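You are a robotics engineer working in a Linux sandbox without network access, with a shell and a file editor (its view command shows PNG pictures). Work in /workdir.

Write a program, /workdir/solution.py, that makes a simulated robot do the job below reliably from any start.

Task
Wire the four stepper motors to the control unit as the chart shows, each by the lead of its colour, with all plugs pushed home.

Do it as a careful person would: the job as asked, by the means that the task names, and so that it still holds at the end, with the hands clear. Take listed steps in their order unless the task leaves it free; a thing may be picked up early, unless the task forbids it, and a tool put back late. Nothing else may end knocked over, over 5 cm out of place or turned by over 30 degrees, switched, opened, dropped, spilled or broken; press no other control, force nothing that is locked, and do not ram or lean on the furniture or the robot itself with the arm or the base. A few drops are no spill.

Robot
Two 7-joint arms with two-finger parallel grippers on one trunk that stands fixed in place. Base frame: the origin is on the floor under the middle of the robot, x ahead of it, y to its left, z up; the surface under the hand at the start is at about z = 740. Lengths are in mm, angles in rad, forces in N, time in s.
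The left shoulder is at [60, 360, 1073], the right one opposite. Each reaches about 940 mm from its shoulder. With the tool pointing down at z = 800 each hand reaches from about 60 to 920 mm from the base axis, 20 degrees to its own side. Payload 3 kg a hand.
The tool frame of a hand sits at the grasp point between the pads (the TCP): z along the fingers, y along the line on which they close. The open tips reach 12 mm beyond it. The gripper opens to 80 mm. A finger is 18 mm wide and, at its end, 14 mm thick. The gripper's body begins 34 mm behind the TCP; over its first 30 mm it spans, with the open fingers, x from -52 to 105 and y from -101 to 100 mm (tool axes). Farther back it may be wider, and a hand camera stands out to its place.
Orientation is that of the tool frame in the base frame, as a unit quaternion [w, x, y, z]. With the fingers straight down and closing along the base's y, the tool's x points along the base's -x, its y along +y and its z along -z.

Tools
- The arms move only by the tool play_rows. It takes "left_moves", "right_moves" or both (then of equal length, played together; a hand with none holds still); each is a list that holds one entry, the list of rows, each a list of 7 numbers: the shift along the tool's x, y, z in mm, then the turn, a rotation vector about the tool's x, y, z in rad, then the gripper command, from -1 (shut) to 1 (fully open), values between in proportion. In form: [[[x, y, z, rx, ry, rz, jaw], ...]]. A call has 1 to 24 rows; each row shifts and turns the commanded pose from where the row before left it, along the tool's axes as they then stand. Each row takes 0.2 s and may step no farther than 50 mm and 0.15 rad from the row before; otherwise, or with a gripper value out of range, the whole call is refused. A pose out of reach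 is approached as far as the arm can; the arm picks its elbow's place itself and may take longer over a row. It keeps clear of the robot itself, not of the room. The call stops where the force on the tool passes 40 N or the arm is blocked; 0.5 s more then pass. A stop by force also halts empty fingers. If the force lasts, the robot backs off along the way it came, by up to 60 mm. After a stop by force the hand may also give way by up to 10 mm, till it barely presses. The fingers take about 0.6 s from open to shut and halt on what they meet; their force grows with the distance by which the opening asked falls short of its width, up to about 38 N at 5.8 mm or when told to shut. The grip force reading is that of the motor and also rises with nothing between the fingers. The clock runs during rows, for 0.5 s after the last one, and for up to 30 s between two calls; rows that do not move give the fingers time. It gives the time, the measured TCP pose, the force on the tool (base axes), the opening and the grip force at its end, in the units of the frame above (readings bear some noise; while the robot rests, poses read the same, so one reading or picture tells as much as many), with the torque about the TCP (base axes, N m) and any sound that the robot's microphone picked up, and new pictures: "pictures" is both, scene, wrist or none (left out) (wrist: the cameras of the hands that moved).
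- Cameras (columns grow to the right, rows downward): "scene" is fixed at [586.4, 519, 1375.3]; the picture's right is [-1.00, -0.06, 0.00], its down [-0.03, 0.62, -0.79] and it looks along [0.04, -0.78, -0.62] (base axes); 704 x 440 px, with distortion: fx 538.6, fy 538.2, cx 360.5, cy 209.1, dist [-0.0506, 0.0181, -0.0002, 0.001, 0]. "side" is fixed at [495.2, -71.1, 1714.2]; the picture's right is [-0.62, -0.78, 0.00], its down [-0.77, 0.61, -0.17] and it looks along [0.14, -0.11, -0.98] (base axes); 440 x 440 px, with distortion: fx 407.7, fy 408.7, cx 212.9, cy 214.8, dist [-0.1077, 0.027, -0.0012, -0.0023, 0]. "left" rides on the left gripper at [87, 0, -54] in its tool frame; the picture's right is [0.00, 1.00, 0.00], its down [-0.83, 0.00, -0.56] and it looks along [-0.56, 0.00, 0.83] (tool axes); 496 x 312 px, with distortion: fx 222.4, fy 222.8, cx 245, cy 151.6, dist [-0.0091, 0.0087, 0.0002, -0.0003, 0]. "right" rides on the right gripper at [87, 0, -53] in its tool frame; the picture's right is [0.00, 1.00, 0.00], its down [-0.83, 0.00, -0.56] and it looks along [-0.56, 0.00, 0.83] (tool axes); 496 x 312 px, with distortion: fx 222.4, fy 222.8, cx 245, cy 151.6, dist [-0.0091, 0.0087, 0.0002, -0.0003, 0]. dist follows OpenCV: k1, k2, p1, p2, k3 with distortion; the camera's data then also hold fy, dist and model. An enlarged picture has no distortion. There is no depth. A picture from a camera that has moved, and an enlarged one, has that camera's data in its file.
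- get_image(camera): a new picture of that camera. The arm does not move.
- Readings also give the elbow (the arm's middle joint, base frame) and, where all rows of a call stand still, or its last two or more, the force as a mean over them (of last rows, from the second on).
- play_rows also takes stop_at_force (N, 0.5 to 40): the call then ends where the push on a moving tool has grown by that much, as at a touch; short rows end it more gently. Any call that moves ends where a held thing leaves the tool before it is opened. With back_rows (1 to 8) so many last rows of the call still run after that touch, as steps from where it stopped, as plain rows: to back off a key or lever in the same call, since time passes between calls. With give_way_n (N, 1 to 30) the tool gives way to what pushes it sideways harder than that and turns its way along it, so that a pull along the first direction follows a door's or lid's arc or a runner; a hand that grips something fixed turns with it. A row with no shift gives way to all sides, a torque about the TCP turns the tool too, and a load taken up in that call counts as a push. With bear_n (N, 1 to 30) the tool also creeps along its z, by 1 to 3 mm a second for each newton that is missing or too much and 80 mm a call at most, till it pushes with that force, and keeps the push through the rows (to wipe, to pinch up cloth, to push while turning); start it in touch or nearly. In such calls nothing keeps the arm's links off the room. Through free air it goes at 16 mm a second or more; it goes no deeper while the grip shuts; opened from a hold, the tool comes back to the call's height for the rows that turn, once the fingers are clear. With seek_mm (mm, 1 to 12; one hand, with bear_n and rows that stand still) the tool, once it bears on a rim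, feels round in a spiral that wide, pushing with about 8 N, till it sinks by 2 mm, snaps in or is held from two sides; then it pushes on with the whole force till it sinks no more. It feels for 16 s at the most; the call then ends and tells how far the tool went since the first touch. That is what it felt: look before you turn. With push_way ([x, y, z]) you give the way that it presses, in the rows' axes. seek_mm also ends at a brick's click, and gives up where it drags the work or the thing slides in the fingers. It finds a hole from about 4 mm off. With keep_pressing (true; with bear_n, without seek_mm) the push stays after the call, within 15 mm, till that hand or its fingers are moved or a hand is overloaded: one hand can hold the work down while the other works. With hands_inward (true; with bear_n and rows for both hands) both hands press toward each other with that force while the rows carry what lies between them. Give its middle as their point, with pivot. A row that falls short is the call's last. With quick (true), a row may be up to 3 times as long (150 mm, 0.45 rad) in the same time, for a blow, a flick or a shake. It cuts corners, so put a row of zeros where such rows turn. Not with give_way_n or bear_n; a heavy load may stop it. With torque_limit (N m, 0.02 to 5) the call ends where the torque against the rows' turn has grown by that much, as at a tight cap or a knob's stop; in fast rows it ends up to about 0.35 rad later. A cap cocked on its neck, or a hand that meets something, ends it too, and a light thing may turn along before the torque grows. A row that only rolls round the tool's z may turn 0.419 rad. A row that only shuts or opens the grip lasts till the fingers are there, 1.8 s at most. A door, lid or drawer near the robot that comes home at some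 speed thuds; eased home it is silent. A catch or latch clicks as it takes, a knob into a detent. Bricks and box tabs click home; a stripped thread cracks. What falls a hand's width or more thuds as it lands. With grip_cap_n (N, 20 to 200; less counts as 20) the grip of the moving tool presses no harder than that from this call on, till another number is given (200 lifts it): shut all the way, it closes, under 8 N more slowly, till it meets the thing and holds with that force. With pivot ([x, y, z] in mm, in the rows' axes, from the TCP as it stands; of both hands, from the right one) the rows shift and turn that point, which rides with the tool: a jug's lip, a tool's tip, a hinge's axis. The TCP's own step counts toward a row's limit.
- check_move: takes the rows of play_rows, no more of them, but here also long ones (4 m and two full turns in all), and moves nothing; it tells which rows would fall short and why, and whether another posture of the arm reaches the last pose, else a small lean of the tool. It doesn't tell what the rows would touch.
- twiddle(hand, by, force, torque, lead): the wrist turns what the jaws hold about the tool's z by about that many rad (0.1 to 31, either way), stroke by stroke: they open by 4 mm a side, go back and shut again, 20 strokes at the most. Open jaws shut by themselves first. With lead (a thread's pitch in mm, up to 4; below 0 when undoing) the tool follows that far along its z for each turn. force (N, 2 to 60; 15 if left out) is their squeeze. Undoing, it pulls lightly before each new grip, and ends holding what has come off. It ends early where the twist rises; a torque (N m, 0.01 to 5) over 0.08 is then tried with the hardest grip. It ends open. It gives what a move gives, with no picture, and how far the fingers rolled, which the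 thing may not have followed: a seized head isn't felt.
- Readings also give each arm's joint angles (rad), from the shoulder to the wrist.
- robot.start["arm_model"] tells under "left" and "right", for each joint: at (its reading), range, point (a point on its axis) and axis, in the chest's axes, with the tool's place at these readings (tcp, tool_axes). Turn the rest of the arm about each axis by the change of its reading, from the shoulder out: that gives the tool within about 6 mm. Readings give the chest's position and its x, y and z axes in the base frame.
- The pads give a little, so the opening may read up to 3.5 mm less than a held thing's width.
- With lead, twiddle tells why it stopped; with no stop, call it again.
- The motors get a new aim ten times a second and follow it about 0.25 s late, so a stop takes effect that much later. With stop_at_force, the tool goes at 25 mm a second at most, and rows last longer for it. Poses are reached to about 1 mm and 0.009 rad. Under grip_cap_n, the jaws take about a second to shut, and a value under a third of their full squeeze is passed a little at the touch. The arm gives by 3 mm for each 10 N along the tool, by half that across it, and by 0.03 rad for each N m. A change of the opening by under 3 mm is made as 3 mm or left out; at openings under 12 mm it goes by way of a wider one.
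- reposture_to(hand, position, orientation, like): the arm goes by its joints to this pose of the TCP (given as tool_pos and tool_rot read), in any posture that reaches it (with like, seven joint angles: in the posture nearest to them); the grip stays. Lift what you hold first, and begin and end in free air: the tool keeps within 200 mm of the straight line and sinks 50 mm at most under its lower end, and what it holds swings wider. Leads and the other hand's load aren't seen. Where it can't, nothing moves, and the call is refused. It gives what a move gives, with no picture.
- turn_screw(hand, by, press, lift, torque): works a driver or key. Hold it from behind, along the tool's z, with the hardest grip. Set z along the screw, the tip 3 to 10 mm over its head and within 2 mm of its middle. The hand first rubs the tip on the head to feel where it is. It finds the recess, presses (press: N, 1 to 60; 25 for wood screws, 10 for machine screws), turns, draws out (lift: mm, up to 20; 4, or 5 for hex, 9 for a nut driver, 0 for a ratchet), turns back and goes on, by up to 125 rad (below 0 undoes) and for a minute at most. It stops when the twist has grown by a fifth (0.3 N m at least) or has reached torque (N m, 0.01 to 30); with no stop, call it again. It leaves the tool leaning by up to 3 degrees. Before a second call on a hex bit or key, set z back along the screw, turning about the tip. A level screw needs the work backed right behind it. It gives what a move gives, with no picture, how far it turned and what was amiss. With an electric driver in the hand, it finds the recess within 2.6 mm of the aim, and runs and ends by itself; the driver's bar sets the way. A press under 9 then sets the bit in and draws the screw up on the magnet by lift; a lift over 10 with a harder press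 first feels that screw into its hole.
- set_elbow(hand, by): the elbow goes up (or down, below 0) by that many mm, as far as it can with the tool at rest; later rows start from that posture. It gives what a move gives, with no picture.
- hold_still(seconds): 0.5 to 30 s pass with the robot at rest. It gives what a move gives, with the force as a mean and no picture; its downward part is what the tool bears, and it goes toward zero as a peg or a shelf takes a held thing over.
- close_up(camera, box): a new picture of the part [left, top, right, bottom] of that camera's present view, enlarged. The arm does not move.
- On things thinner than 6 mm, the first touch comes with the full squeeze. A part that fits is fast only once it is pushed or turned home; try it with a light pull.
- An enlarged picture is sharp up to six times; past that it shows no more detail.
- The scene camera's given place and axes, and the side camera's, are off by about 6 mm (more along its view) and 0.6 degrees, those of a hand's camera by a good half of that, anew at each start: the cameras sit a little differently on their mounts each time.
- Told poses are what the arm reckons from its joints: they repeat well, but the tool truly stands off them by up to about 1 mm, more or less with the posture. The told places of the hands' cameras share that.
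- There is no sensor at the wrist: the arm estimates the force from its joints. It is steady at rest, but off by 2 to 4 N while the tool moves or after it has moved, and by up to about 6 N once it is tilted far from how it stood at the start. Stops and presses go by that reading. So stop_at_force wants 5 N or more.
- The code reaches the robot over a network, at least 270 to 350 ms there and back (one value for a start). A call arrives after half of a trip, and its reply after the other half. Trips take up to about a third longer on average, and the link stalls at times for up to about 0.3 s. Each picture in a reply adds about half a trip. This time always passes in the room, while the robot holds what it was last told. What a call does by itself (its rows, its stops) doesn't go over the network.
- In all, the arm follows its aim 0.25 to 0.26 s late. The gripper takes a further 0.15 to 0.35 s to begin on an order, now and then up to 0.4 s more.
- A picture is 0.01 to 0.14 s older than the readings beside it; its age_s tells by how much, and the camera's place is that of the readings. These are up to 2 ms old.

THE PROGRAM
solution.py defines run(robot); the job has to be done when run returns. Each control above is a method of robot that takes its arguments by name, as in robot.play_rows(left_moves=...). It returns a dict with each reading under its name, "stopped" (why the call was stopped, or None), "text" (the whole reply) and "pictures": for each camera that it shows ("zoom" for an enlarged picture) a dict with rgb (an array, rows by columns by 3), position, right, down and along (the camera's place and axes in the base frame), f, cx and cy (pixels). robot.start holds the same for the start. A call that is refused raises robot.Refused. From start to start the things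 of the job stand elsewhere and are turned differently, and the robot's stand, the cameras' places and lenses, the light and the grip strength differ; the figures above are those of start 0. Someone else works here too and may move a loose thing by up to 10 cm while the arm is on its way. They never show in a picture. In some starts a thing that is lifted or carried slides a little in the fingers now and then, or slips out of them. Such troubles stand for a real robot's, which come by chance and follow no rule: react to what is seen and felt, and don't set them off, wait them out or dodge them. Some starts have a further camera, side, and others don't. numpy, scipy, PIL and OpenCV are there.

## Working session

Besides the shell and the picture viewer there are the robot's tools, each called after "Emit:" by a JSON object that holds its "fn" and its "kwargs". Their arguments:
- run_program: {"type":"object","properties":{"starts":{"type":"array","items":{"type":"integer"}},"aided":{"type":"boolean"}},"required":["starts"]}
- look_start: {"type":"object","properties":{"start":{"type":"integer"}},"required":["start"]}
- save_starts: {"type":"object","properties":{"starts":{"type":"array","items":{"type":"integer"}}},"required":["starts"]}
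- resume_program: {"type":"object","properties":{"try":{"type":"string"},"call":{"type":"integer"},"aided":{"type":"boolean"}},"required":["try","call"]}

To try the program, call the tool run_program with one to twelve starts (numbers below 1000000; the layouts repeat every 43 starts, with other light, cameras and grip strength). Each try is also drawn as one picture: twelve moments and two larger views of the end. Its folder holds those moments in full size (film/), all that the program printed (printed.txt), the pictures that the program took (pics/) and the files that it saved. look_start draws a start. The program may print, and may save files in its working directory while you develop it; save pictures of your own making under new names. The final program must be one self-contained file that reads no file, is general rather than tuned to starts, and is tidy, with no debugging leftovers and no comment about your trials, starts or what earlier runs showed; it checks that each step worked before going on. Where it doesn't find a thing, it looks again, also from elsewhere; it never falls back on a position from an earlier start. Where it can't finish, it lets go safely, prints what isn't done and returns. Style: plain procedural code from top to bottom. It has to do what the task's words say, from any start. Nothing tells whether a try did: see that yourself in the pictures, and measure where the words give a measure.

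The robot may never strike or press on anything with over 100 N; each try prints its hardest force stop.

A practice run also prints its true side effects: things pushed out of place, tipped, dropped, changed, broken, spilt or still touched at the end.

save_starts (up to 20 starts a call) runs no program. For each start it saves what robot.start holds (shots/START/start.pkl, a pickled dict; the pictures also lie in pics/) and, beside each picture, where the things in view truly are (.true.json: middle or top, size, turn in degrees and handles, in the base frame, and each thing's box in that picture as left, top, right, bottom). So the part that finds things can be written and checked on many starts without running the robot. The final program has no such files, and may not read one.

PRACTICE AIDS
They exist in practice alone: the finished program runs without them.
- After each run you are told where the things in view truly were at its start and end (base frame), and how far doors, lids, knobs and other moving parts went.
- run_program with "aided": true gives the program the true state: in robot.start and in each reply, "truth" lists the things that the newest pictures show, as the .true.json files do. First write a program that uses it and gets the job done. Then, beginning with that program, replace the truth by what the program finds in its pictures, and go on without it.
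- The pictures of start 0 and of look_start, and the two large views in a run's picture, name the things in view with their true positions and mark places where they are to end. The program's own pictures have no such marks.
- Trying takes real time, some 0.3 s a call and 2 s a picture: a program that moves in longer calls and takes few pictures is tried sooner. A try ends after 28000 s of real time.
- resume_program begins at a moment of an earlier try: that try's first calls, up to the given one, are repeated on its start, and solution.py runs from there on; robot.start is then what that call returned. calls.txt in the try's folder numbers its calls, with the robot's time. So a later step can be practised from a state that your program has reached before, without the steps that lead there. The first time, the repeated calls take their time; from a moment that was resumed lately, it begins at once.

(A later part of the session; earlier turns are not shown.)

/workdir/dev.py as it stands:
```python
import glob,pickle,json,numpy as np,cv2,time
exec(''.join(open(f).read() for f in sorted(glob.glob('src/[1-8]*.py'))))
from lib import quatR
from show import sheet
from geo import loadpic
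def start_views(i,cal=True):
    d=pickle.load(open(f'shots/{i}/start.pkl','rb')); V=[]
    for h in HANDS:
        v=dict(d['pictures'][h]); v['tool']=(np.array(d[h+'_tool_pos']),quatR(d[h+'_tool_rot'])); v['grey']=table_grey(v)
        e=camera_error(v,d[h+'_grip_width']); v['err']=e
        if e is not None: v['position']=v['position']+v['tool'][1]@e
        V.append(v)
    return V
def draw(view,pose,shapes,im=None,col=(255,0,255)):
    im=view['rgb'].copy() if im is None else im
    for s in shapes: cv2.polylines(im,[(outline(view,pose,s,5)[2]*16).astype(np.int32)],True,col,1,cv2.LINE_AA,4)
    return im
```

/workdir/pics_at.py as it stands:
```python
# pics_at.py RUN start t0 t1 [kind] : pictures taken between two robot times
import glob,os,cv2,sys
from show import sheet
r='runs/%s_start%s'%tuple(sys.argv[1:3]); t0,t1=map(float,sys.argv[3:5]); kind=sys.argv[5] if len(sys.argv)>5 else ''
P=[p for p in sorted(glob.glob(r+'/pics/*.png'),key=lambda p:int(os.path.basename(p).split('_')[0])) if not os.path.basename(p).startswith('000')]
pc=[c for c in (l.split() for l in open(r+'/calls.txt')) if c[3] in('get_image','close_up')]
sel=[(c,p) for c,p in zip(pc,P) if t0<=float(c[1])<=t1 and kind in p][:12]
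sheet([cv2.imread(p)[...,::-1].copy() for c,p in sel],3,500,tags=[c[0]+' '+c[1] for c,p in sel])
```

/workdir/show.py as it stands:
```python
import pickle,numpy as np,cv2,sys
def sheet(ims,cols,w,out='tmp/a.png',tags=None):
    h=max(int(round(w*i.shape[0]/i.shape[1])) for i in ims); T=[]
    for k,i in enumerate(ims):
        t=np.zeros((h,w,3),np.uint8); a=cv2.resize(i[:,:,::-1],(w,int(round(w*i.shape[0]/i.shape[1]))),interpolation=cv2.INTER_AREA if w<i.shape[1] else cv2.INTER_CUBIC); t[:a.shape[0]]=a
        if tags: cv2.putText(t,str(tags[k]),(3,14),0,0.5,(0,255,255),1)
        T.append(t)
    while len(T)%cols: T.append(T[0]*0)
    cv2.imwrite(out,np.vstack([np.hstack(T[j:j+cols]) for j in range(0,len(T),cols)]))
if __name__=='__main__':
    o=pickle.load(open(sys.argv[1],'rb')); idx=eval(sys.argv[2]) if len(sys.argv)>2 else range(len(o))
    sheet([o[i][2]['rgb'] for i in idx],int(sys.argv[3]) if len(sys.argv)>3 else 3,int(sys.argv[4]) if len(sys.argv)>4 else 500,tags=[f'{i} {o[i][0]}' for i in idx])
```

Emit:
{"fn": "run_program", "kwargs": {"starts": [444,487,530,573,442,485,528,571]}}

```text
start 444: the program ran to its end; ended at 1088 s after 552 calls; force stops 0; side effects: none; picture: runs/045_start444/film.png
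truly, at the start (base frame, mm): red lead middle [670.0, 254.0, 742.0]; red plug middle [671.0, 136.0, 746.0], turned -168.0 degrees; red plug middle [716.0, 145.0, 746.0], turned -168.0 degrees; green lead middle [721.0, -238.0, 742.0]; green plug middle [717.0, -137.0, 746.0], turned -19.0 degrees; green plug middle [743.0, -112.0, 746.0], turned 0.0 degrees; blue lead middle [729.0, 140.0, 744.0]; blue plug middle [677.0, 36.0, 746.0], turned 164.0 degrees; blue plug middle [721.0, 24.0, 746.0], turned 164.0 degrees; yellow lead middle [671.0, -205.0, 744.0]; yellow plug middle [603.0, -107.0, 746.0], turned 24.0 degrees; yellow plug middle [646.0, -92.0, 746.0], turned 26.0 degrees; levelling nut middle [641.0, 298.0, 747.0], turned 0.0 degrees; levelling nut middle [713.0, 310.0, 747.0], turned 0.0 degrees; levelling nut middle [641.0, 373.0, 747.0], turned 0.0 degrees; levelling nut middle [713.0, 385.0, 747.0], turned 0.0 degrees
truly, at the end (base frame, mm): red lead middle [659.0, 83.0, 759.0]; red plug middle [772.0, 36.0, 780.0], turned -90.0 degrees; red plug middle [772.0, 120.0, 780.0], turned -90.0 degrees; green lead middle [674.0, -129.0, 765.0]; green plug middle [772.0, -8.0, 780.0], turned -89.0 degrees; green plug middle [772.0, -250.0, 780.0], turned -90.0 degrees; blue lead middle [677.0, 82.0, 763.0]; blue plug middle [772.0, -52.0, 780.0], turned -91.0 degrees; blue plug middle [772.0, 190.0, 780.0], turned -89.0 degrees; yellow lead middle [659.0, -144.0, 759.0]; yellow plug middle [772.0, -96.0, 780.0], turned -90.0 degrees; yellow plug middle [772.0, -180.0, 780.0], turned -90.0 degrees; levelling nut middle [641.0, 373.0, 747.0], turned 0.0 degrees; levelling nut middle [640.0, 298.0, 747.0], turned 10.0 degrees; levelling nut middle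 [713.0, 385.0, 747.0], turned 0.0 degrees; levelling nut middle [713.0, 310.0, 747.0], turned 0.0 degrees
All four motors are wired, with all plugs pushed home.

start 487: the program ran to its end; ended at 979 s after 511 calls; force stops 0; side effects: none; picture: runs/045_start487/film.png
truly, at the start (base frame, mm): red lead middle [670.0, 254.0, 742.0]; red plug middle [671.0, 136.0, 746.0], turned -168.0 degrees; red plug middle [716.0, 145.0, 746.0], turned -168.0 degrees; green lead middle [721.0, -238.0, 742.0]; green plug middle [717.0, -137.0, 746.0], turned -19.0 degrees; green plug middle [743.0, -112.0, 746.0], turned 0.0 degrees; blue lead middle [729.0, 140.0, 744.0]; blue plug middle [677.0, 36.0, 746.0], turned 164.0 degrees; blue plug middle [721.0, 24.0, 746.0], turned 164.0 degrees; yellow lead middle [671.0, -205.0, 744.0]; yellow plug middle [603.0, -107.0, 746.0], turned 24.0 degrees; yellow plug middle [646.0, -92.0, 746.0], turned 26.0 degrees; levelling nut middle [641.0, 298.0, 747.0], turned 0.0 degrees; levelling nut middle [641.0, 373.0, 747.0], turned 0.0 degrees; levelling nut middle [713.0, 310.0, 747.0], turned 0.0 degrees; levelling nut middle [713.0, 385.0, 747.0], turned 0.0 degrees
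truly, at the end (base frame, mm): red lead middle [660.0, 85.0, 759.0]; red plug middle [772.0, 36.0, 780.0], turned -90.0 degrees; red plug middle [772.0, 120.0, 780.0], turned -90.0 degrees; green lead middle [674.0, -128.0, 765.0]; green plug middle [772.0, -8.0, 780.0], turned -90.0 degrees; green plug middle [772.0, -250.0, 780.0], turned -91.0 degrees; blue lead middle [673.0, 72.0, 764.0]; blue plug middle [772.0, -51.0, 780.0], turned -92.0 degrees; blue plug middle [772.0, 190.0, 780.0], turned -90.0 degrees; yellow lead middle [659.0, -143.0, 759.0]; yellow plug middle [772.0, -96.0, 780.0], turned -90.0 degrees; yellow plug middle [772.0, -180.0, 780.0], turned -90.0 degrees; levelling nut middle [641.0, 373.0, 747.0], turned 0.0 degrees; levelling nut middle [643.0, 300.0, 747.0], turned 0.0 degrees; levelling nut middle [713.0, 385.0, 747.0], turned 0.0 degrees; levelling nut middle [713.0, 310.0, 747.0], turned -1.0 degrees
All four motors are wired, with all plugs pushed home.

start 530: the program ran to its end; ended at 1346 s after 646 calls; force stops 0; side effects: none; picture: runs/045_start530/film.png
truly, at the start (base frame, mm): red lead middle [670.0, 254.0, 742.0]; red plug middle [671.0, 136.0, 746.0], turned -168.0 degrees; red plug middle [716.0, 145.0, 746.0], turned -168.0 degrees; green lead middle [721.0, -238.0, 742.0]; green plug middle [717.0, -137.0, 746.0], turned -19.0 degrees; green plug middle [743.0, -112.0, 746.0], turned 0.0 degrees; blue lead middle [729.0, 140.0, 744.0]; blue plug middle [677.0, 36.0, 746.0], turned 164.0 degrees; blue plug middle [721.0, 24.0, 746.0], turned 164.0 degrees; yellow lead middle [671.0, -205.0, 744.0]; yellow plug middle [603.0, -107.0, 746.0], turned 24.0 degrees; yellow plug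 middle [646.0, -92.0, 746.0], turned 26.0 degrees; levelling nut middle [641.0, 298.0, 747.0], turned 0.0 degrees; levelling nut middle [713.0, 310.0, 747.0], turned 0.0 degrees; levelling nut middle [641.0, 373.0, 747.0], turned 0.0 degrees
truly, at the end (base frame, mm): red lead middle [660.0, 87.0, 759.0]; red plug middle [772.0, 36.0, 780.0], turned -89.0 degrees; red plug middle [772.0, 120.0, 780.0], turned -90.0 degrees; green lead middle [673.0, -127.0, 765.0]; green plug middle [772.0, -8.0, 780.0], turned -89.0 degrees; green plug middle [772.0, -249.0, 781.0], turned -92.0 degrees; blue lead middle [674.0, 71.0, 761.0]; blue plug middle [772.0, -52.0, 780.0], turned -91.0 degrees; blue plug middle [772.0, 190.0, 780.0], turned -90.0 degrees; yellow lead middle [659.0, -144.0, 760.0]; yellow plug middle [772.0, -96.0, 780.0], turned -89.0 degrees; yellow plug middle [772.0, -180.0, 780.0], turned -89.0 degrees; levelling nut middle [641.0, 373.0, 747.0], turned 0.0 degrees; levelling nut middle [639.0, 297.0, 747.0], turned 1.0 degrees; levelling nut middle [713.0, 385.0, 747.0], turned 0.0 degrees; levelling nut middle [713.0, 310.0, 747.0], turned 0.0 degrees
All four motors are wired, with all plugs pushed home.

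start 573: the program ran to its end; ended at 1113 s after 538 calls; force stops 1, the hardest at 41 N; side effects: none; picture: runs/045_start573/film.png
truly, at the start (base frame, mm): red lead middle [670.0, 254.0, 742.0]; red plug middle [671.0, 136.0, 746.0], turned -168.0 degrees; red plug middle [716.0, 145.0, 746.0], turned -168.0 degrees; green lead middle [721.0, -238.0, 742.0]; green plug middle [717.0, -137.0, 746.0], turned -19.0 degrees; green plug middle [743.0, -112.0, 746.0], turned 0.0 degrees; blue lead middle [729.0, 140.0, 744.0]; blue plug middle [677.0, 36.0, 746.0], turned 164.0 degrees; blue plug middle [721.0, 24.0, 746.0], turned 164.0 degrees; yellow lead middle [671.0, -205.0, 744.0]; yellow plug middle [603.0, -107.0, 746.0], turned 24.0 degrees; yellow plug middle [646.0, -92.0, 746.0], turned 26.0 degrees; levelling nut middle [641.0, 298.0, 747.0], turned 0.0 degrees; levelling nut middle [641.0, 373.0, 747.0], turned 0.0 degrees; levelling nut middle [713.0, 310.0, 747.0], turned 0.0 degrees; levelling nut middle [713.0, 385.0, 747.0], turned 0.0 degrees
truly, at the end (base frame, mm): red lead middle [659.0, 79.0, 759.0]; red plug middle [772.0, 36.0, 780.0], turned -89.0 degrees; red plug middle [772.0, 120.0, 780.0], turned -89.0 degrees; green lead middle [674.0, -127.0, 765.0]; green plug middle [772.0, -8.0, 781.0], turned -89.0 degrees; green plug middle [772.0, -250.0, 780.0], turned -91.0 degrees; blue lead middle [674.0, 72.0, 765.0]; blue plug middle [772.0, -51.0, 780.0], turned -92.0 degrees; blue plug middle [772.0, 190.0, 780.0], turned -89.0 degrees; yellow lead middle [659.0, -144.0, 760.0]; yellow plug middle [772.0, -96.0, 780.0], turned -90.0 degrees; yellow plug middle [772.0, -180.0, 780.0], turned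 -89.0 degrees; levelling nut middle [641.0, 373.0, 747.0], turned 0.0 degrees; levelling nut middle [641.0, 297.0, 747.0], turned 0.0 degrees; levelling nut middle [713.0, 385.0, 747.0], turned 0.0 degrees; levelling nut middle [713.0, 310.0, 747.0], turned 0.0 degrees
All four motors are wired, with all plugs pushed home.

start 442: the program ran to its end; ended at 912 s after 468 calls; force stops 0; side effects: none; picture: runs/045_start442/film.png
truly, at the start (base frame, mm): red lead middle [634.0, 235.0, 742.0]; red plug middle [608.0, 120.0, 746.0], turned 178.0 degrees; red plug middle [654.0, 118.0, 746.0], turned 178.0 degrees; green lead middle [683.0, -195.0, 742.0]; green plug middle [696.0, -77.0, 746.0], turned -17.0 degrees; green plug middle [740.0, -91.0, 746.0], turned -17.0 degrees; blue lead middle [753.0, 145.0, 742.0]; blue plug middle [705.0, 45.0, 746.0], turned 153.0 degrees; blue plug middle [746.0, 24.0, 746.0], turned 153.0 degrees; yellow lead middle [565.0, -200.0, 742.0]; yellow plug middle [588.0, -84.0, 746.0], turned -22.0 degrees; yellow plug middle [630.0, -102.0, 746.0], turned -22.0 degrees; levelling nut middle [641.0, 298.0, 747.0], turned 0.0 degrees; levelling nut middle [713.0, 310.0, 747.0], turned 0.0 degrees; levelling nut middle [641.0, 373.0, 747.0], turned 0.0 degrees; linear bearing middle [789.0, 315.0, 751.0], turned -90.0 degrees
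truly, at the end (base frame, mm): red lead middle [659.0, 84.0, 760.0]; red plug middle [772.0, 36.0, 780.0], turned -89.0 degrees; red plug middle [772.0, 120.0, 780.0], turned -90.0 degrees; green lead middle [674.0, -128.0, 763.0]; green plug middle [772.0, -8.0, 780.0], turned -90.0 degrees; green plug middle [772.0, -250.0, 780.0], turned -91.0 degrees; blue lead middle [676.0, 63.0, 762.0]; blue plug middle [772.0, -52.0, 780.0], turned -90.0 degrees; blue plug middle [772.0, 190.0, 780.0], turned -90.0 degrees; yellow lead middle [659.0, -144.0, 759.0]; yellow plug middle [772.0, -96.0, 780.0], turned -90.0 degrees; yellow plug middle [772.0, -180.0, 780.0], turned -90.0 degrees; levelling nut middle [641.0, 373.0, 747.0], turned 0.0 degrees; levelling nut middle [638.0, 297.0, 747.0], turned 0.0 degrees; levelling nut middle [713.0, 385.0, 747.0], turned 0.0 degrees; levelling nut middle [713.0, 310.0, 747.0], turned 0.0 degrees
All four motors are wired, with all plugs pushed home.

start 485: the program ran to its end; ended at 872 s after 449 calls; force stops 0; side effects: none; picture: runs/045_start485/film.png
truly, at the start (base frame, mm): red lead middle [634.0, 235.0, 742.0]; red plug middle [608.0, 120.0, 746.0], turned 178.0 degrees; red plug middle [654.0, 118.0, 746.0], turned 178.0 degrees; green lead middle [683.0, -195.0, 742.0]; green plug middle [696.0, -77.0, 746.0], turned -17.0 degrees; green plug middle [740.0, -91.0, 746.0], turned -17.0 degrees; blue lead middle [753.0, 145.0, 742.0]; blue plug middle [705.0, 45.0, 746.0], turned 153.0 degrees; blue plug middle [746.0, 24.0, 746.0], turned 153.0 degrees; yellow lead middle [565.0, -200.0, 742.0]; yellow plug middle [588.0, -84.0, 746.0], turned -22.0 degrees; yellow plug middle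 [630.0, -102.0, 746.0], turned -22.0 degrees; levelling nut middle [641.0, 298.0, 747.0], turned 0.0 degrees; levelling nut middle [713.0, 310.0, 747.0], turned 0.0 degrees; levelling nut middle [641.0, 373.0, 747.0], turned 0.0 degrees; linear bearing middle [789.0, 315.0, 751.0], turned -90.0 degrees
truly, at the end (base frame, mm): red lead middle [660.0, 85.0, 759.0]; red plug middle [772.0, 36.0, 780.0], turned -90.0 degrees; red plug middle [772.0, 120.0, 780.0], turned -90.0 degrees; green lead middle [674.0, -128.0, 763.0]; green plug middle [772.0, -8.0, 779.0], turned -89.0 degrees; green plug middle [772.0, -250.0, 780.0], turned -91.0 degrees; blue lead middle [676.0, 64.0, 762.0]; blue plug middle [772.0, -52.0, 780.0], turned -90.0 degrees; blue plug middle [772.0, 190.0, 780.0], turned -90.0 degrees; yellow lead middle [659.0, -144.0, 759.0]; yellow plug middle [772.0, -96.0, 780.0], turned -89.0 degrees; yellow plug middle [772.0, -180.0, 780.0], turned -90.0 degrees; levelling nut middle [641.0, 373.0, 747.0], turned 0.0 degrees; levelling nut middle [639.0, 299.0, 747.0], turned 1.0 degrees; levelling nut middle [713.0, 385.0, 747.0], turned 0.0 degrees; levelling nut middle [713.0, 310.0, 747.0], turned 0.0 degrees
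All four motors are wired, with all plugs pushed home.

start 528: the program ran to its end; ended at 810 s after 421 calls; force stops 0; side effects: none; picture: runs/045_start528/film.png
truly, at the start (base frame, mm): red lead middle [634.0, 235.0, 742.0]; red plug middle [608.0, 120.0, 746.0], turned 178.0 degrees; red plug middle [654.0, 118.0, 746.0], turned 178.0 degrees; green lead middle [683.0, -195.0, 742.0]; green plug middle [696.0, -77.0, 746.0], turned -17.0 degrees; green plug middle [740.0, -91.0, 746.0], turned -17.0 degrees; blue lead middle [753.0, 145.0, 742.0]; blue plug middle [705.0, 45.0, 746.0], turned 153.0 degrees; blue plug middle [746.0, 24.0, 746.0], turned 153.0 degrees; yellow lead middle [565.0, -200.0, 742.0]; yellow plug middle [588.0, -84.0, 746.0], turned -22.0 degrees; yellow plug middle [630.0, -102.0, 746.0], turned -22.0 degrees; levelling nut middle [641.0, 298.0, 747.0], turned 0.0 degrees; levelling nut middle [641.0, 373.0, 747.0], turned 0.0 degrees; levelling nut middle [713.0, 310.0, 747.0], turned 0.0 degrees; levelling nut middle [713.0, 385.0, 747.0], turned 0.0 degrees
truly, at the end (base frame, mm): red lead middle [660.0, 85.0, 759.0]; red plug middle [772.0, 36.0, 780.0], turned -90.0 degrees; red plug middle [772.0, 120.0, 780.0], turned -90.0 degrees; green lead middle [673.0, -128.0, 765.0]; green plug middle [772.0, -8.0, 780.0], turned -89.0 degrees; green plug middle [772.0, -250.0, 780.0], turned -91.0 degrees; blue lead middle [675.0, 63.0, 764.0]; blue plug middle [772.0, -52.0, 780.0], turned -91.0 degrees; blue plug middle [772.0, 190.0, 780.0], turned -89.0 degrees; yellow lead middle [659.0, -143.0, 760.0]; yellow plug middle [772.0, -96.0, 780.0], turned -91.0 degrees; yellow plug middle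 [772.0, -180.0, 780.0], turned -90.0 degrees; levelling nut middle [641.0, 373.0, 747.0], turned 0.0 degrees; levelling nut middle [638.0, 297.0, 747.0], turned 1.0 degrees; levelling nut middle [713.0, 385.0, 747.0], turned 0.0 degrees; levelling nut middle [713.0, 310.0, 747.0], turned 0.0 degrees
All four motors are wired, with all plugs pushed home.

start 571: the program ran to its end; ended at 939 s after 489 calls; force stops 1, the hardest at 40 N; side effects: none; picture: runs/045_start571/film.png
truly, at the start (base frame, mm): red lead middle [634.0, 235.0, 742.0]; red plug middle [608.0, 120.0, 746.0], turned 178.0 degrees; red plug middle [654.0, 118.0, 746.0], turned 178.0 degrees; green lead middle [683.0, -195.0, 742.0]; green plug middle [696.0, -77.0, 746.0], turned -17.0 degrees; green plug middle [740.0, -91.0, 746.0], turned -17.0 degrees; blue lead middle [753.0, 145.0, 742.0]; blue plug middle [705.0, 45.0, 746.0], turned 153.0 degrees; blue plug middle [746.0, 24.0, 746.0], turned 153.0 degrees; yellow lead middle [565.0, -200.0, 742.0]; yellow plug middle [588.0, -84.0, 746.0], turned -22.0 degrees; yellow plug middle [630.0, -102.0, 746.0], turned -22.0 degrees; levelling nut middle [641.0, 298.0, 747.0], turned 0.0 degrees; levelling nut middle [641.0, 373.0, 747.0], turned 0.0 degrees; levelling nut middle [713.0, 310.0, 747.0], turned 0.0 degrees; levelling nut middle [713.0, 385.0, 747.0], turned 0.0 degrees
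truly, at the end (base frame, mm): red lead middle [660.0, 86.0, 759.0]; red plug middle [772.0, 36.0, 780.0], turned -90.0 degrees; red plug middle [772.0, 120.0, 780.0], turned -90.0 degrees; green lead middle [674.0, -128.0, 764.0]; green plug middle [772.0, -8.0, 780.0], turned -89.0 degrees; green plug middle [772.0, -250.0, 780.0], turned -91.0 degrees; blue lead middle [675.0, 65.0, 762.0]; blue plug middle [772.0, -52.0, 780.0], turned -92.0 degrees; blue plug middle [772.0, 190.0, 780.0], turned -90.0 degrees; yellow lead middle [659.0, -145.0, 759.0]; yellow plug middle [772.0, -96.0, 780.0], turned -90.0 degrees; yellow plug middle [772.0, -180.0, 780.0], turned -89.0 degrees; levelling nut middle [641.0, 373.0, 747.0], turned 0.0 degrees; levelling nut middle [639.0, 298.0, 747.0], turned 0.0 degrees; levelling nut middle [713.0, 385.0, 747.0], turned 0.0 degrees; levelling nut middle [713.0, 310.0, 747.0], turned 0.0 degrees
All four motors are wired, with all plugs pushed home.
```

```bash
cd /workdir && cp -r src src_v9 && python3 lg.py 045 444 487 530 573 442 485 528 571 | cut -c1-330
```

```text
#### 444
0 drag NUT HAUL left 6.0 | nut [ 1.3 -0.7 0. ] 1.15 | nut shut 32.2 42.3 | nut down 32.2 [-0.2 -0.1 -0.3] [-0.7 0.1 0.7]
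1 Er; 2 M3l; 3 drag blue Z left 6.5 (7, 90, 50, -35, '(-67 81 6|-97 0 0)')
4 drag blue Z left 1.2 (2, 180, 25, 0, '(-40 154 6|-0 0 0)')
5 drag red X left 26.0 (8, 210, 85, -35, '(-156 103 6|-88 0 0)')
6 plug green M2 right 23.5 | shut 14.8 41.8 seated 0.4
7 Yr; 8 drag red X left 24.0 (11, 90, 85, 35, '(-117 200 6|-83 0 0)')
9 Xl; 10 drag blue Z left 1.1 (2, 239, 50, 0, '(-75 110 6|14 0 0)')
11 Zl; 12 drag yellow M4 right 90.9 (5, 330, 25, -35, '(-103 -84 6|54 0 0)')
13 drag red M1 left 91.0 (4, 270, 25, 0, '(-191 118 6|-96 0 0)') | down [0.8 0.2 4.4] | pinch 0.0
14 M4r; 15 M1l; 50  | home 72.99315036357862 [-204.+408.j -142.+404.j -70.+340.j -70.+414.j]drag NUT HAUL left 1.0 | nut [ 1.4 -0.8 0. ] 1.15 | nut shut 32.6 42.6 | nut down 32.6 [-0. -0.1 0.6] [-0.3 -0.9 0.8]
51  | home 0.0 [-142.+328.j -142.+402.j -70.+340.j -70.+414.j]
#### 487
0 drag NUT HAUL left 5.9 | nut [-1.2 -0.7 0. ] 1.15 | nut shut 32.1 42.5 | nut down 32.1 [ 0.1 -0.4 -0.3] [-1.4 0.8 2. ] | SNAG [0. 0.]
1 Er; 2 M3l; 3 drag blue Z left 6.4 (12, 29, 25, 0, '(-66 39 7|-107 0 0)')
4 drag blue Z left 2.6 (4, 150, 85, 0, '(-51 79 6|20 0 0)')
5 drag red X left 22.8 (6, 180, 50, -35, '(-164 142 6|-104 0 0)')
6 drag red X left 21.8 (6, 0, 25, 35, '(-119 142 6|-99 0 0)')
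7 Xl; 8 Zl; 9 plug green M2 right 23.3 | grasp 10.4 (-71 -112 18|62 -17 -8) seated -0.3
10 Yr; 11 drag yellow M4 right 90.8 (5, 330, 50, 0, '(-117 -73 7|76 0 0)')
12 M4r; 13 drag red M1 right 90.9 (4, 29, 25, 35, '(-107 98 6|-56 0 0)')
14 M1l; 50  | home 72.99315036357865 [-204.+408.j -144.+402.j -72.+340.j -72.+416.j]drag NUT HAUL left 1.0 | nut [-0.2 -1.8 0. ] 1.14 | nut shut 33.0 42.6 | nut down 33.0 [ 0.4 0.3 -0.3] [-0.8 -1.6 1.2]
51  | home 2.8284271247462023 [-144.+402.j -142.+330.j -72.+340.j -72.+416.j]
#### 530
0 drag NUT HAUL left 7.3 | nut [ 2.5 -0.1 0. ] 1.18 | nut shut 32.3 42.2 | nut down 32.3 [-0.5 -0.2 -0. ] [0.4 0.5 1.3]
1 Er; 2 M3l; 3 drag red X left 23.1 (7, 180, 85, -35, '(-182 143 7|-101 0 0)')
4 drag blue Z left 1.4 (4, 180, 85, 0, '(-93 148 6|45 0 0)')
5 Zl; 6 drag red X left 26.2 (5, 270, 25, 35, '(-131 100 6|-108 0 0)') | cable [-0. 0. 0.] 0.0
7 drag red X left 29.5 (6, 210, 25, 0, '(-188 125 6|-131 0 0)') | cable [-0. 0. 0.] 0.0
8 drag red X left 27.2 (7, 300, 25, 35, '(-113 109 6|-104 0 0)') | cable [-0. 0. 0.] 0.0
9 drag red X left 27.6 (9, 300, 25, 35, '(-104 125 6|-117 0 0)') | cable [-0. 0. 0.] 0.0
10 drag red X left 27.7 (8, 300, 50, 35, '(-134 116 7|-121 0 0)') | cable [-0. 0. 0.] 0.0
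11 drag red X left 25.4 (8, 270, 25, 35, '(-125 108 6|-118 0 0)') | cable [-0. 0. 0.] 0.0
12 drag red X left 27.1 (4, 270, 25, 35, '(-112 101 6|-91 0 0)') | cable [-0. 0. 0.] 0.0
13 drag red X left 29.2 (8, 270, 25, 35, '(-119 104 6|-113 0 0)') | cable [-0. 0. 0.] 0.0
14 drag red X left 27.8 (6, 239, 25, 0, '(-191 130 7|-129 0 0)') | cable [-0. 0. 0.] 0.0
15 plug green M2 right 25.3 | grasp 12.4 (-72 -109 19|62 -17 -8) seated 0.4
16 plug green Y right 3.2 | enter [-12.6 0.2 -0.5] False -9.0 [-0.3 2.4 1.7] seek seated -0.5
17 drag red X left 29.7 (5, 270, 25, 35, '(-131 101 6|-107 0 0)') | cable [-0. 0. 0.] 0.0
18 drag red X left 30.3 (17, 270, 25, 0, '(-168 143 6|-125 0 0)')
19 drag red X left 23.8 (5, 270, 50, 35, '(-116 108 7|-67 0 0)')
20 Xl; 21 drag yellow M4 right 90.8 (5, 330, 50, 0, '(-116 -75 7|75 0 0)')
22 M4r; 23 M1l; 50  | home 74.96665925596517 [-204.+406.j -142.+404.j -72.+414.j -70.+340.j]drag NUT HAUL left 1.0 | nut [ 0.4 -0.6 0. ] 1.17 | nut shut 33.0 42.0 | nut down 33.0 [0.3 0.3 0.1] [0. 1.7 1.5]
51  | home 2.0000000000000213 [-146.+328.j -142.+404.j -72.+414.j -70.+340.j]
#### 573
0 drag NUT HAUL left 4.4 | nut [-0.9 0.3 0. ] 1.15 | nut shut 32.9 46.4 | nut down 32.9 [-0.2 0.3 0.4] [0.3 0.3 1.2]
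1 Er; 2 M3l; 3 drag blue Z left 6.6 (7, 90, 50, -35, '(-64 82 6|-98 0 0)')
4 drag red X left 26.4 (7, 239, 85, -35, '(-151 69 6|-99 0 0)')
5 drag red X left 22.4 (4, 59, 50, 0, '(-113 116 6|-99 0 0)')
6 Xl; 7 drag blue Z left 4.2 (12, 239, 130, 35, '(-58 78 6|-27 0 0)')
8 drag blue Z left 5.1 (15, 300, 130, 0, '(-93 111 6|28 0 0)')
9 drag blue Z left 1.1 (8, 90, 50, 0, '(-106 192 6|58 0 0)')
10 Zl; 11 plug green M2 right 26.5 | grasp 12.4 (-71 -108 17|51 -17 -8) | enter [-12.1 0.6 -0.6] False -9.2 [-1.6 1. 0. ] seek | push 4.0 True False [-1.5 0. 0.3] [-21.1 -4.7 6.4] | push 7.0 True False [-1.3 0.1 0.2] [-33.6 -9.1 9.2] | STOP 754.2 (right hand): the force on the tool passed its limit at 41 N (the readings are from
12 Yr; 13 M4r; 14 drag red M1 right 94.6 (10, 90, 130, 35, '(-83 48 6|-54 0 0)')
15 M1l; 50  | home 71.02112361825884 [-197.+408.j -139.+404.j -69.+342.j -67.+416.j]drag NUT HAUL left 1.0 | nut [-1.8 0.2 0. ] 1.15 | nut shut 32.9 45.9 | nut down 32.9 [0. 0.3 0. ] [ 0.6 0.9 -0.3]
51  | home 0.0 [-139.+330.j -139.+404.j -69.+340.j -67.+416.j]
#### 442
0 drag NUT HAUL left 4.0 | nut [1.9 1.5 0. ] 1.18 | nut shut 33.0 41.9 | nut down 33.0 [0.7 0.3 0.3] [-1.7 0.9 0.4]
1 Xl; 2 Er; 3 M2r; 4 Yr; 5 drag blue M3 left 31.3 (0, 210, 50, 0, '(-126 42 6|-116 0 0)')
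6 M3l; 7 drag blue Z left 2.2 (7, 150, 85, 35, '(-91 111 6|42 0 0)')
8 Zl; 9 plug red M1 left 90.4 HELD? [-20.    0.3  22.5] [ 0.8 21.8  0.3] 0.58 0.0 | put down 14.6
10 M1l; 11 drag yellow M4 right 90.8 (5, 29, 25, -35, '(-93 -62 6|46 0 0)')
12 M4r; 50  | home 74.9666592559653 [-201.+406.j -141.+404.j -69.+340.j -69.+416.j]drag NUT HAUL left 1.0 | nut [-0. 0.1 0. ] 1.17 | nut shut 33.0 42.3 | nut down 33.0 [-0.2 -0. -0.6] [-0.5 0.9 0.4]
51  | home 1.9999999999999405 [-145.+328.j -141.+404.j -69.+340.j -69.+416.j]
#### 485
0 drag NUT HAUL left 3.2 | nut [ 3. -0.9 0. ] 1.17 | nut shut 32.9 43.1 | nut down 32.9 [-0.2 0.1 -0.1] [-1.4 0. 0.5]
1 Xl; 2 Er; 3 M2r; 4 Yr; 5 plug blue M3 left 29.5 | grasp 12.4 (-78 80 19|-140 -5 12) | put down 14.9
6 plug blue M3 right 24.4 | grasp 8.8 (-100 -26 15|-12 -9 0) | down [0.6 0.5 2.2] seated -0.5
7 drag blue Z left 2.1 (8, 210, 50, 35, '(-99 63 6|44 0 0)')
8 Zl; 9 M1l; 10 drag yellow M4 right 90.9 (5, 330, 25, -35, '(-95 -82 6|47 0 0)')
11 M4r; 50  | home 74.02702209328699 [-202.+418.j -144.+402.j -74.+414.j -72.+340.j]drag NUT HAUL left 1.0 | nut [2.2 0.1 0. ] 1.16 | nut shut 32.9 42.8 | nut down 32.9 [ 0.4 -0.1 0.5] [0.8 0.8 0.9]
51  | home 0.0 [-146.+328.j -144.+402.j -74.+414.j -72.+340.j]
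#### 528
0 drag NUT HAUL left 2.5 | nut [1.8 0.7 0. ] 1.16 | nut shut 33.0 39.5 | nut down 33.0 [ 0.8 -0.4 0.6] [ 1.4 -0.6 3.3]
1 Xl; 2 Er; 3 M2r; 4 Yr; 5 plug blue M3 left 30.1 | grasp 15.3 (-82 80 18|-140 -5 12) | put down 14.7
6 M3r; 7 drag blue Z left 2.1 (6, 180, 50, 0, '(-80 66 7|35 0 0)')
8 Zl; 9 M1l; 10 plug yellow M4 right 98.0 | grasp 8.7 (-145 -73 14|67 -11 0) | down [1. 0.1 3.2] seated -0.1
50  | home 72.9931503635787 [-205.+414.j -149.+402.j -77.+338.j -77.+414.j]drag NUT HAUL left 1.0 | nut [1.2 0.9 0. ] 1.16 | nut shut 33.0 39.4 | nut down 33.0 [ 0.4 -0.5 -0.4] [-0.5 0.5 0.2]
51  | home 1.999999999999986 [-151.+326.j -149.+402.j -77.+338.j -77.+414.j]
#### 571
0 drag NUT HAUL left 5.1 | nut [ 2.1 -0.2 0. ] 1.19 | nut shut 33.0 37.3 | nut down 33.0 [-0.1 0.2 0.2] [-0.6 -0.7 0.9]
1 Xl; 2 Er; 3 M2r; 4 Yr; 5 drag blue M3 left 31.1 (0, 210, 50, 0, '(-127 40 6|-116 0 0)') | STOP 357.8 (left hand): the force on the tool passed its limit at 40 N (the readings are from after the stop); | shut 21.1 0.3
6 drag blue M3 left 31.1 (2, 180, 25, 0, '(-128 70 7|-119 0 0)') | down [0.4 0.5 1.7]
7 plug blue M3 left 19.3 | enter [-12.4 -0.5 -0.2] False -9.2 [ 0.4 -0.8 0.2] seek | stops so far: 1, the hardest at 40 N seated -0.7
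8 drag blue Z left 2.7 (5, 150, 85, 0, '(-73 111 6|34 0 0)')
9 Zl; 10 drag yellow M4 right 90.9 (5, 330, 50, 0, '(-121 -80 6|77 0 0)')
11 drag red M1 right 91.0 (5, 239, 50, 0, '(-178 -0 7|-74 0 0)')
12 M1l; 13 M4r; 50  | home 73.34848328356907 [-205.+416.j -149.+402.j -77.+340.j -77.+414.j]drag NUT HAUL left 1.0 | nut [ 0.7 -0.6 0. ] 1.18 | nut shut 33.0 36.8 | nut down 33.0 [0.1 0.2 0.2] [1.7 1.6 3.5]
51  | home 0.0 [-149.+326.j -149.+402.j -77.+414.j -75.+340.j]
```

```bash
cd /workdir && export OMP_NUM_THREADS=1 && grep -n "^== \(6\|7\|8\|9\|10\|11\|12\|18\) " runs/045_start530/log.txt; python3 pics_at.py 045 530 400 720 zoom; sed -n '/^== 5 /,/^== 6 /p' runs/045_start571/log.txt | cut -c1-500;  sed -n '/^== 11 /,/^== 12 /p' runs/045_start573/log.txt | cut -c1-400
```

```text
84:== 6 t 401.1 E M3 Z
93:== 7 t 440.2 E M3 Z
102:== 8 t 476.5 E M3 Z
111:== 9 t 514.2 E M3 Z
120:== 10 t 548.3 E M3 Z
129:== 11 t 585.2 E M3 Z
137:== 12 t 620.4 E M3 Z
203:== 18 t 903.4 E M3 Z M2 Y
== 5 t 333.3 X E M2 Y
   grip blue 220.0 (-45 42 5|-117 -0 -1) 12.0 inf inf
   drag blue 220.0 29.3 (13, 150, 130, -35, '(-124 122 6|-88 0 0)')
   grip blue -22.0 (-86 62 5|-116 0 -2) 16.0 inf inf
   drag blue -22.0 10.2 (0, 210, 50, 0, '(-127 40 6|-116 0 0)')
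DO drag blue M3 left 31.1 (0, 210, 50, 0, '(-127 40 6|-116 0 0)')
  see ['1.00 1.00', '0.72 0.11'] (-86 62 7|-116 0 -0)
  grasp 3.5 (-82 72 14|42 -11 0)
  down [0.4 0.8 0.2] [1.  0.1 0.9] 
  STOP 357.8 stopped in row 1 (left hand): the force on the tool passed its limit at 40 N (the readings are from after the stop); the commanded pose is now the measured one [('left', [0.648, 0.948, -0.201, 1.506, -0.038, 0.632, 1.278], [704.2, 45.6, 755.6])]
  shut 21.1 0.3
== 6 t 378.1 X E M2 Y
== 11 t 690.6 E M3 X Z
   grip green -220.0 (-42 -69 6|89 1 0) 12.0 27.2 54.3
   drag green -220.0 27.6 (11, 210, 130, 35, '(-106 -151 6|75 0 0)')
   grip green 22.0 (-64 -95 6|70 -0 0) 16.0 10.5 26.5
   drag green 22.0 5.5 None
DO plug green M2 right 26.5 
  see ['1.00 1.00', '0.60 0.19'] (-63 -93 5|70 -1 -1)
  grasp 12.4 (-71 -108 17|51 -17 -8)
  down [ 0.7 -0.6 -0.2] [-0.9  0.7  1.3] 
  shut 15.2 45.7
  held [-14.    0.2  15.9] [-2.7 16.5  0.5] 0.87 1.0
  socket [ 0.8  2.  -1.3] 1.0
  held [-13.9  -0.1  15.9] [-2.9 16.5 -0.1] 0.92 1.0
  enter [-12.1   0.6  -0.6] False -9.2 [-1.6  1.   0. ]
  seek [-4.8 -0.   0.6] 1, 1073.0]
chest axes: [[1.0, 0.0, 0.0], [0.0, 1.0, 0.0], [0.0, 0.0, 1.0]]
stopped in row 2 (right hand): it sank and bears again, or is held from two sides; the commanded pose is now the measured one
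  push 4.0 True False [-1.5  0.   0.3] [-21.1  -4.7   6.4]
  push 7.0 True False [-1.3  0.1  0.2] [-33.6  -9.1   9.2]
  STOP 754.2 stopped in row 4 (right hand): the force on the tool passed its limit at 41 N (the readings are from after the stop); the commanded pose is now the measured one [('right', [0.548, 1.045, -0.108, 1.23, 0.016, 0.66, 0.483], [767.3, -7.9, 792.5])]
  push 10.0 False True [-0.6  0.2 -0. ] [-8.2 -2.   3.8]
  seated [-0.4 -0.3  0.3] (1 24 39|-0 3 -0) 1.0
== 12 t 773.4 E M3 X Z M2
```

View /workdir/tmp/a.png

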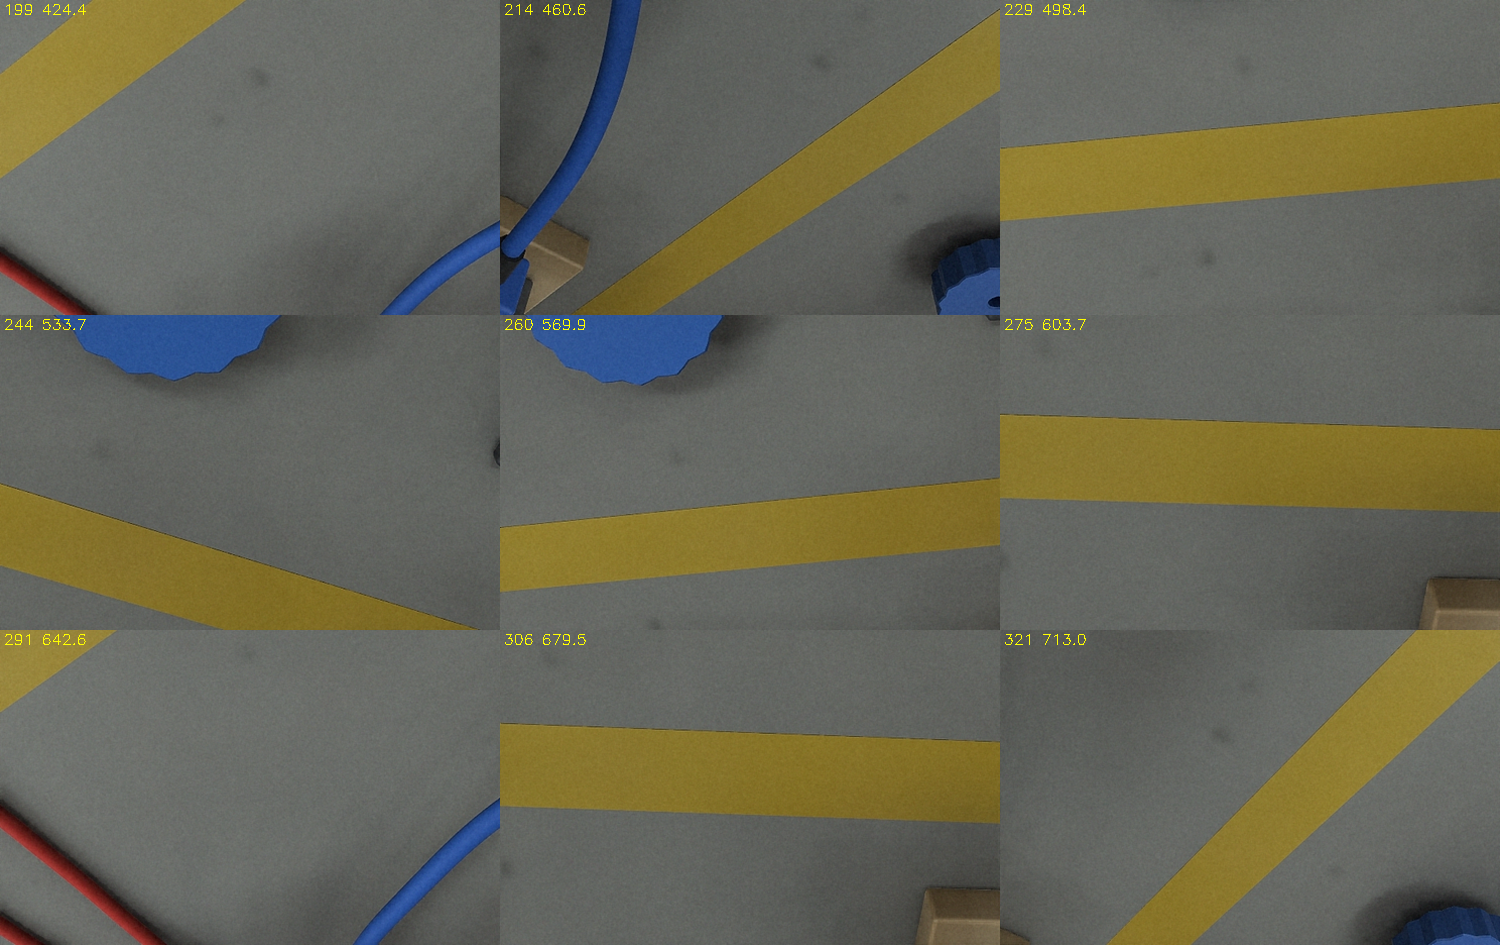

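```bash
cd /workdir && export OMP_NUM_THREADS=1 && python3 t4.py 045 530:4 530:6 530:7 530:10 530:18 530:19; cp tmp/a.png tmp/b.png; sed -n '/^== 6 /,/^== 7 /p' runs/045_start530/log.txt | cut -c1-300; python3 pics_at.py 045 571 345 365
```

```text
== 6 t 401.1 E M3 Z
   grip red 150.0 (-169 144 9|-127 -4 5) 10.0 46.9 91.9
   drag red 150.0 12.5 (5, 270, 25, 35, '(-131 100 6|-108 0 0)')
   grip green -220.0 (-44 -72 8|87 5 1) 12.0 22.9 45.7
   drag green -220.0 26.9 (13, 270, 130, 35, '(-67 -201 6|93 0 0)')
   grip green 22.0 (-66 -95 7|71 1 -2) 16.0 14.6 33.2
   drag green 22.0 9.3 (11, 210, 50, 35, '(-124 -110 6|80 0 0)')
DO drag red X left 26.2 (5, 270, 25, 35, '(-131 100 6|-108 0 0)')
  cable [-0.  0.  0.] 0.0
== 7 t 440.2 E M3 Z
```

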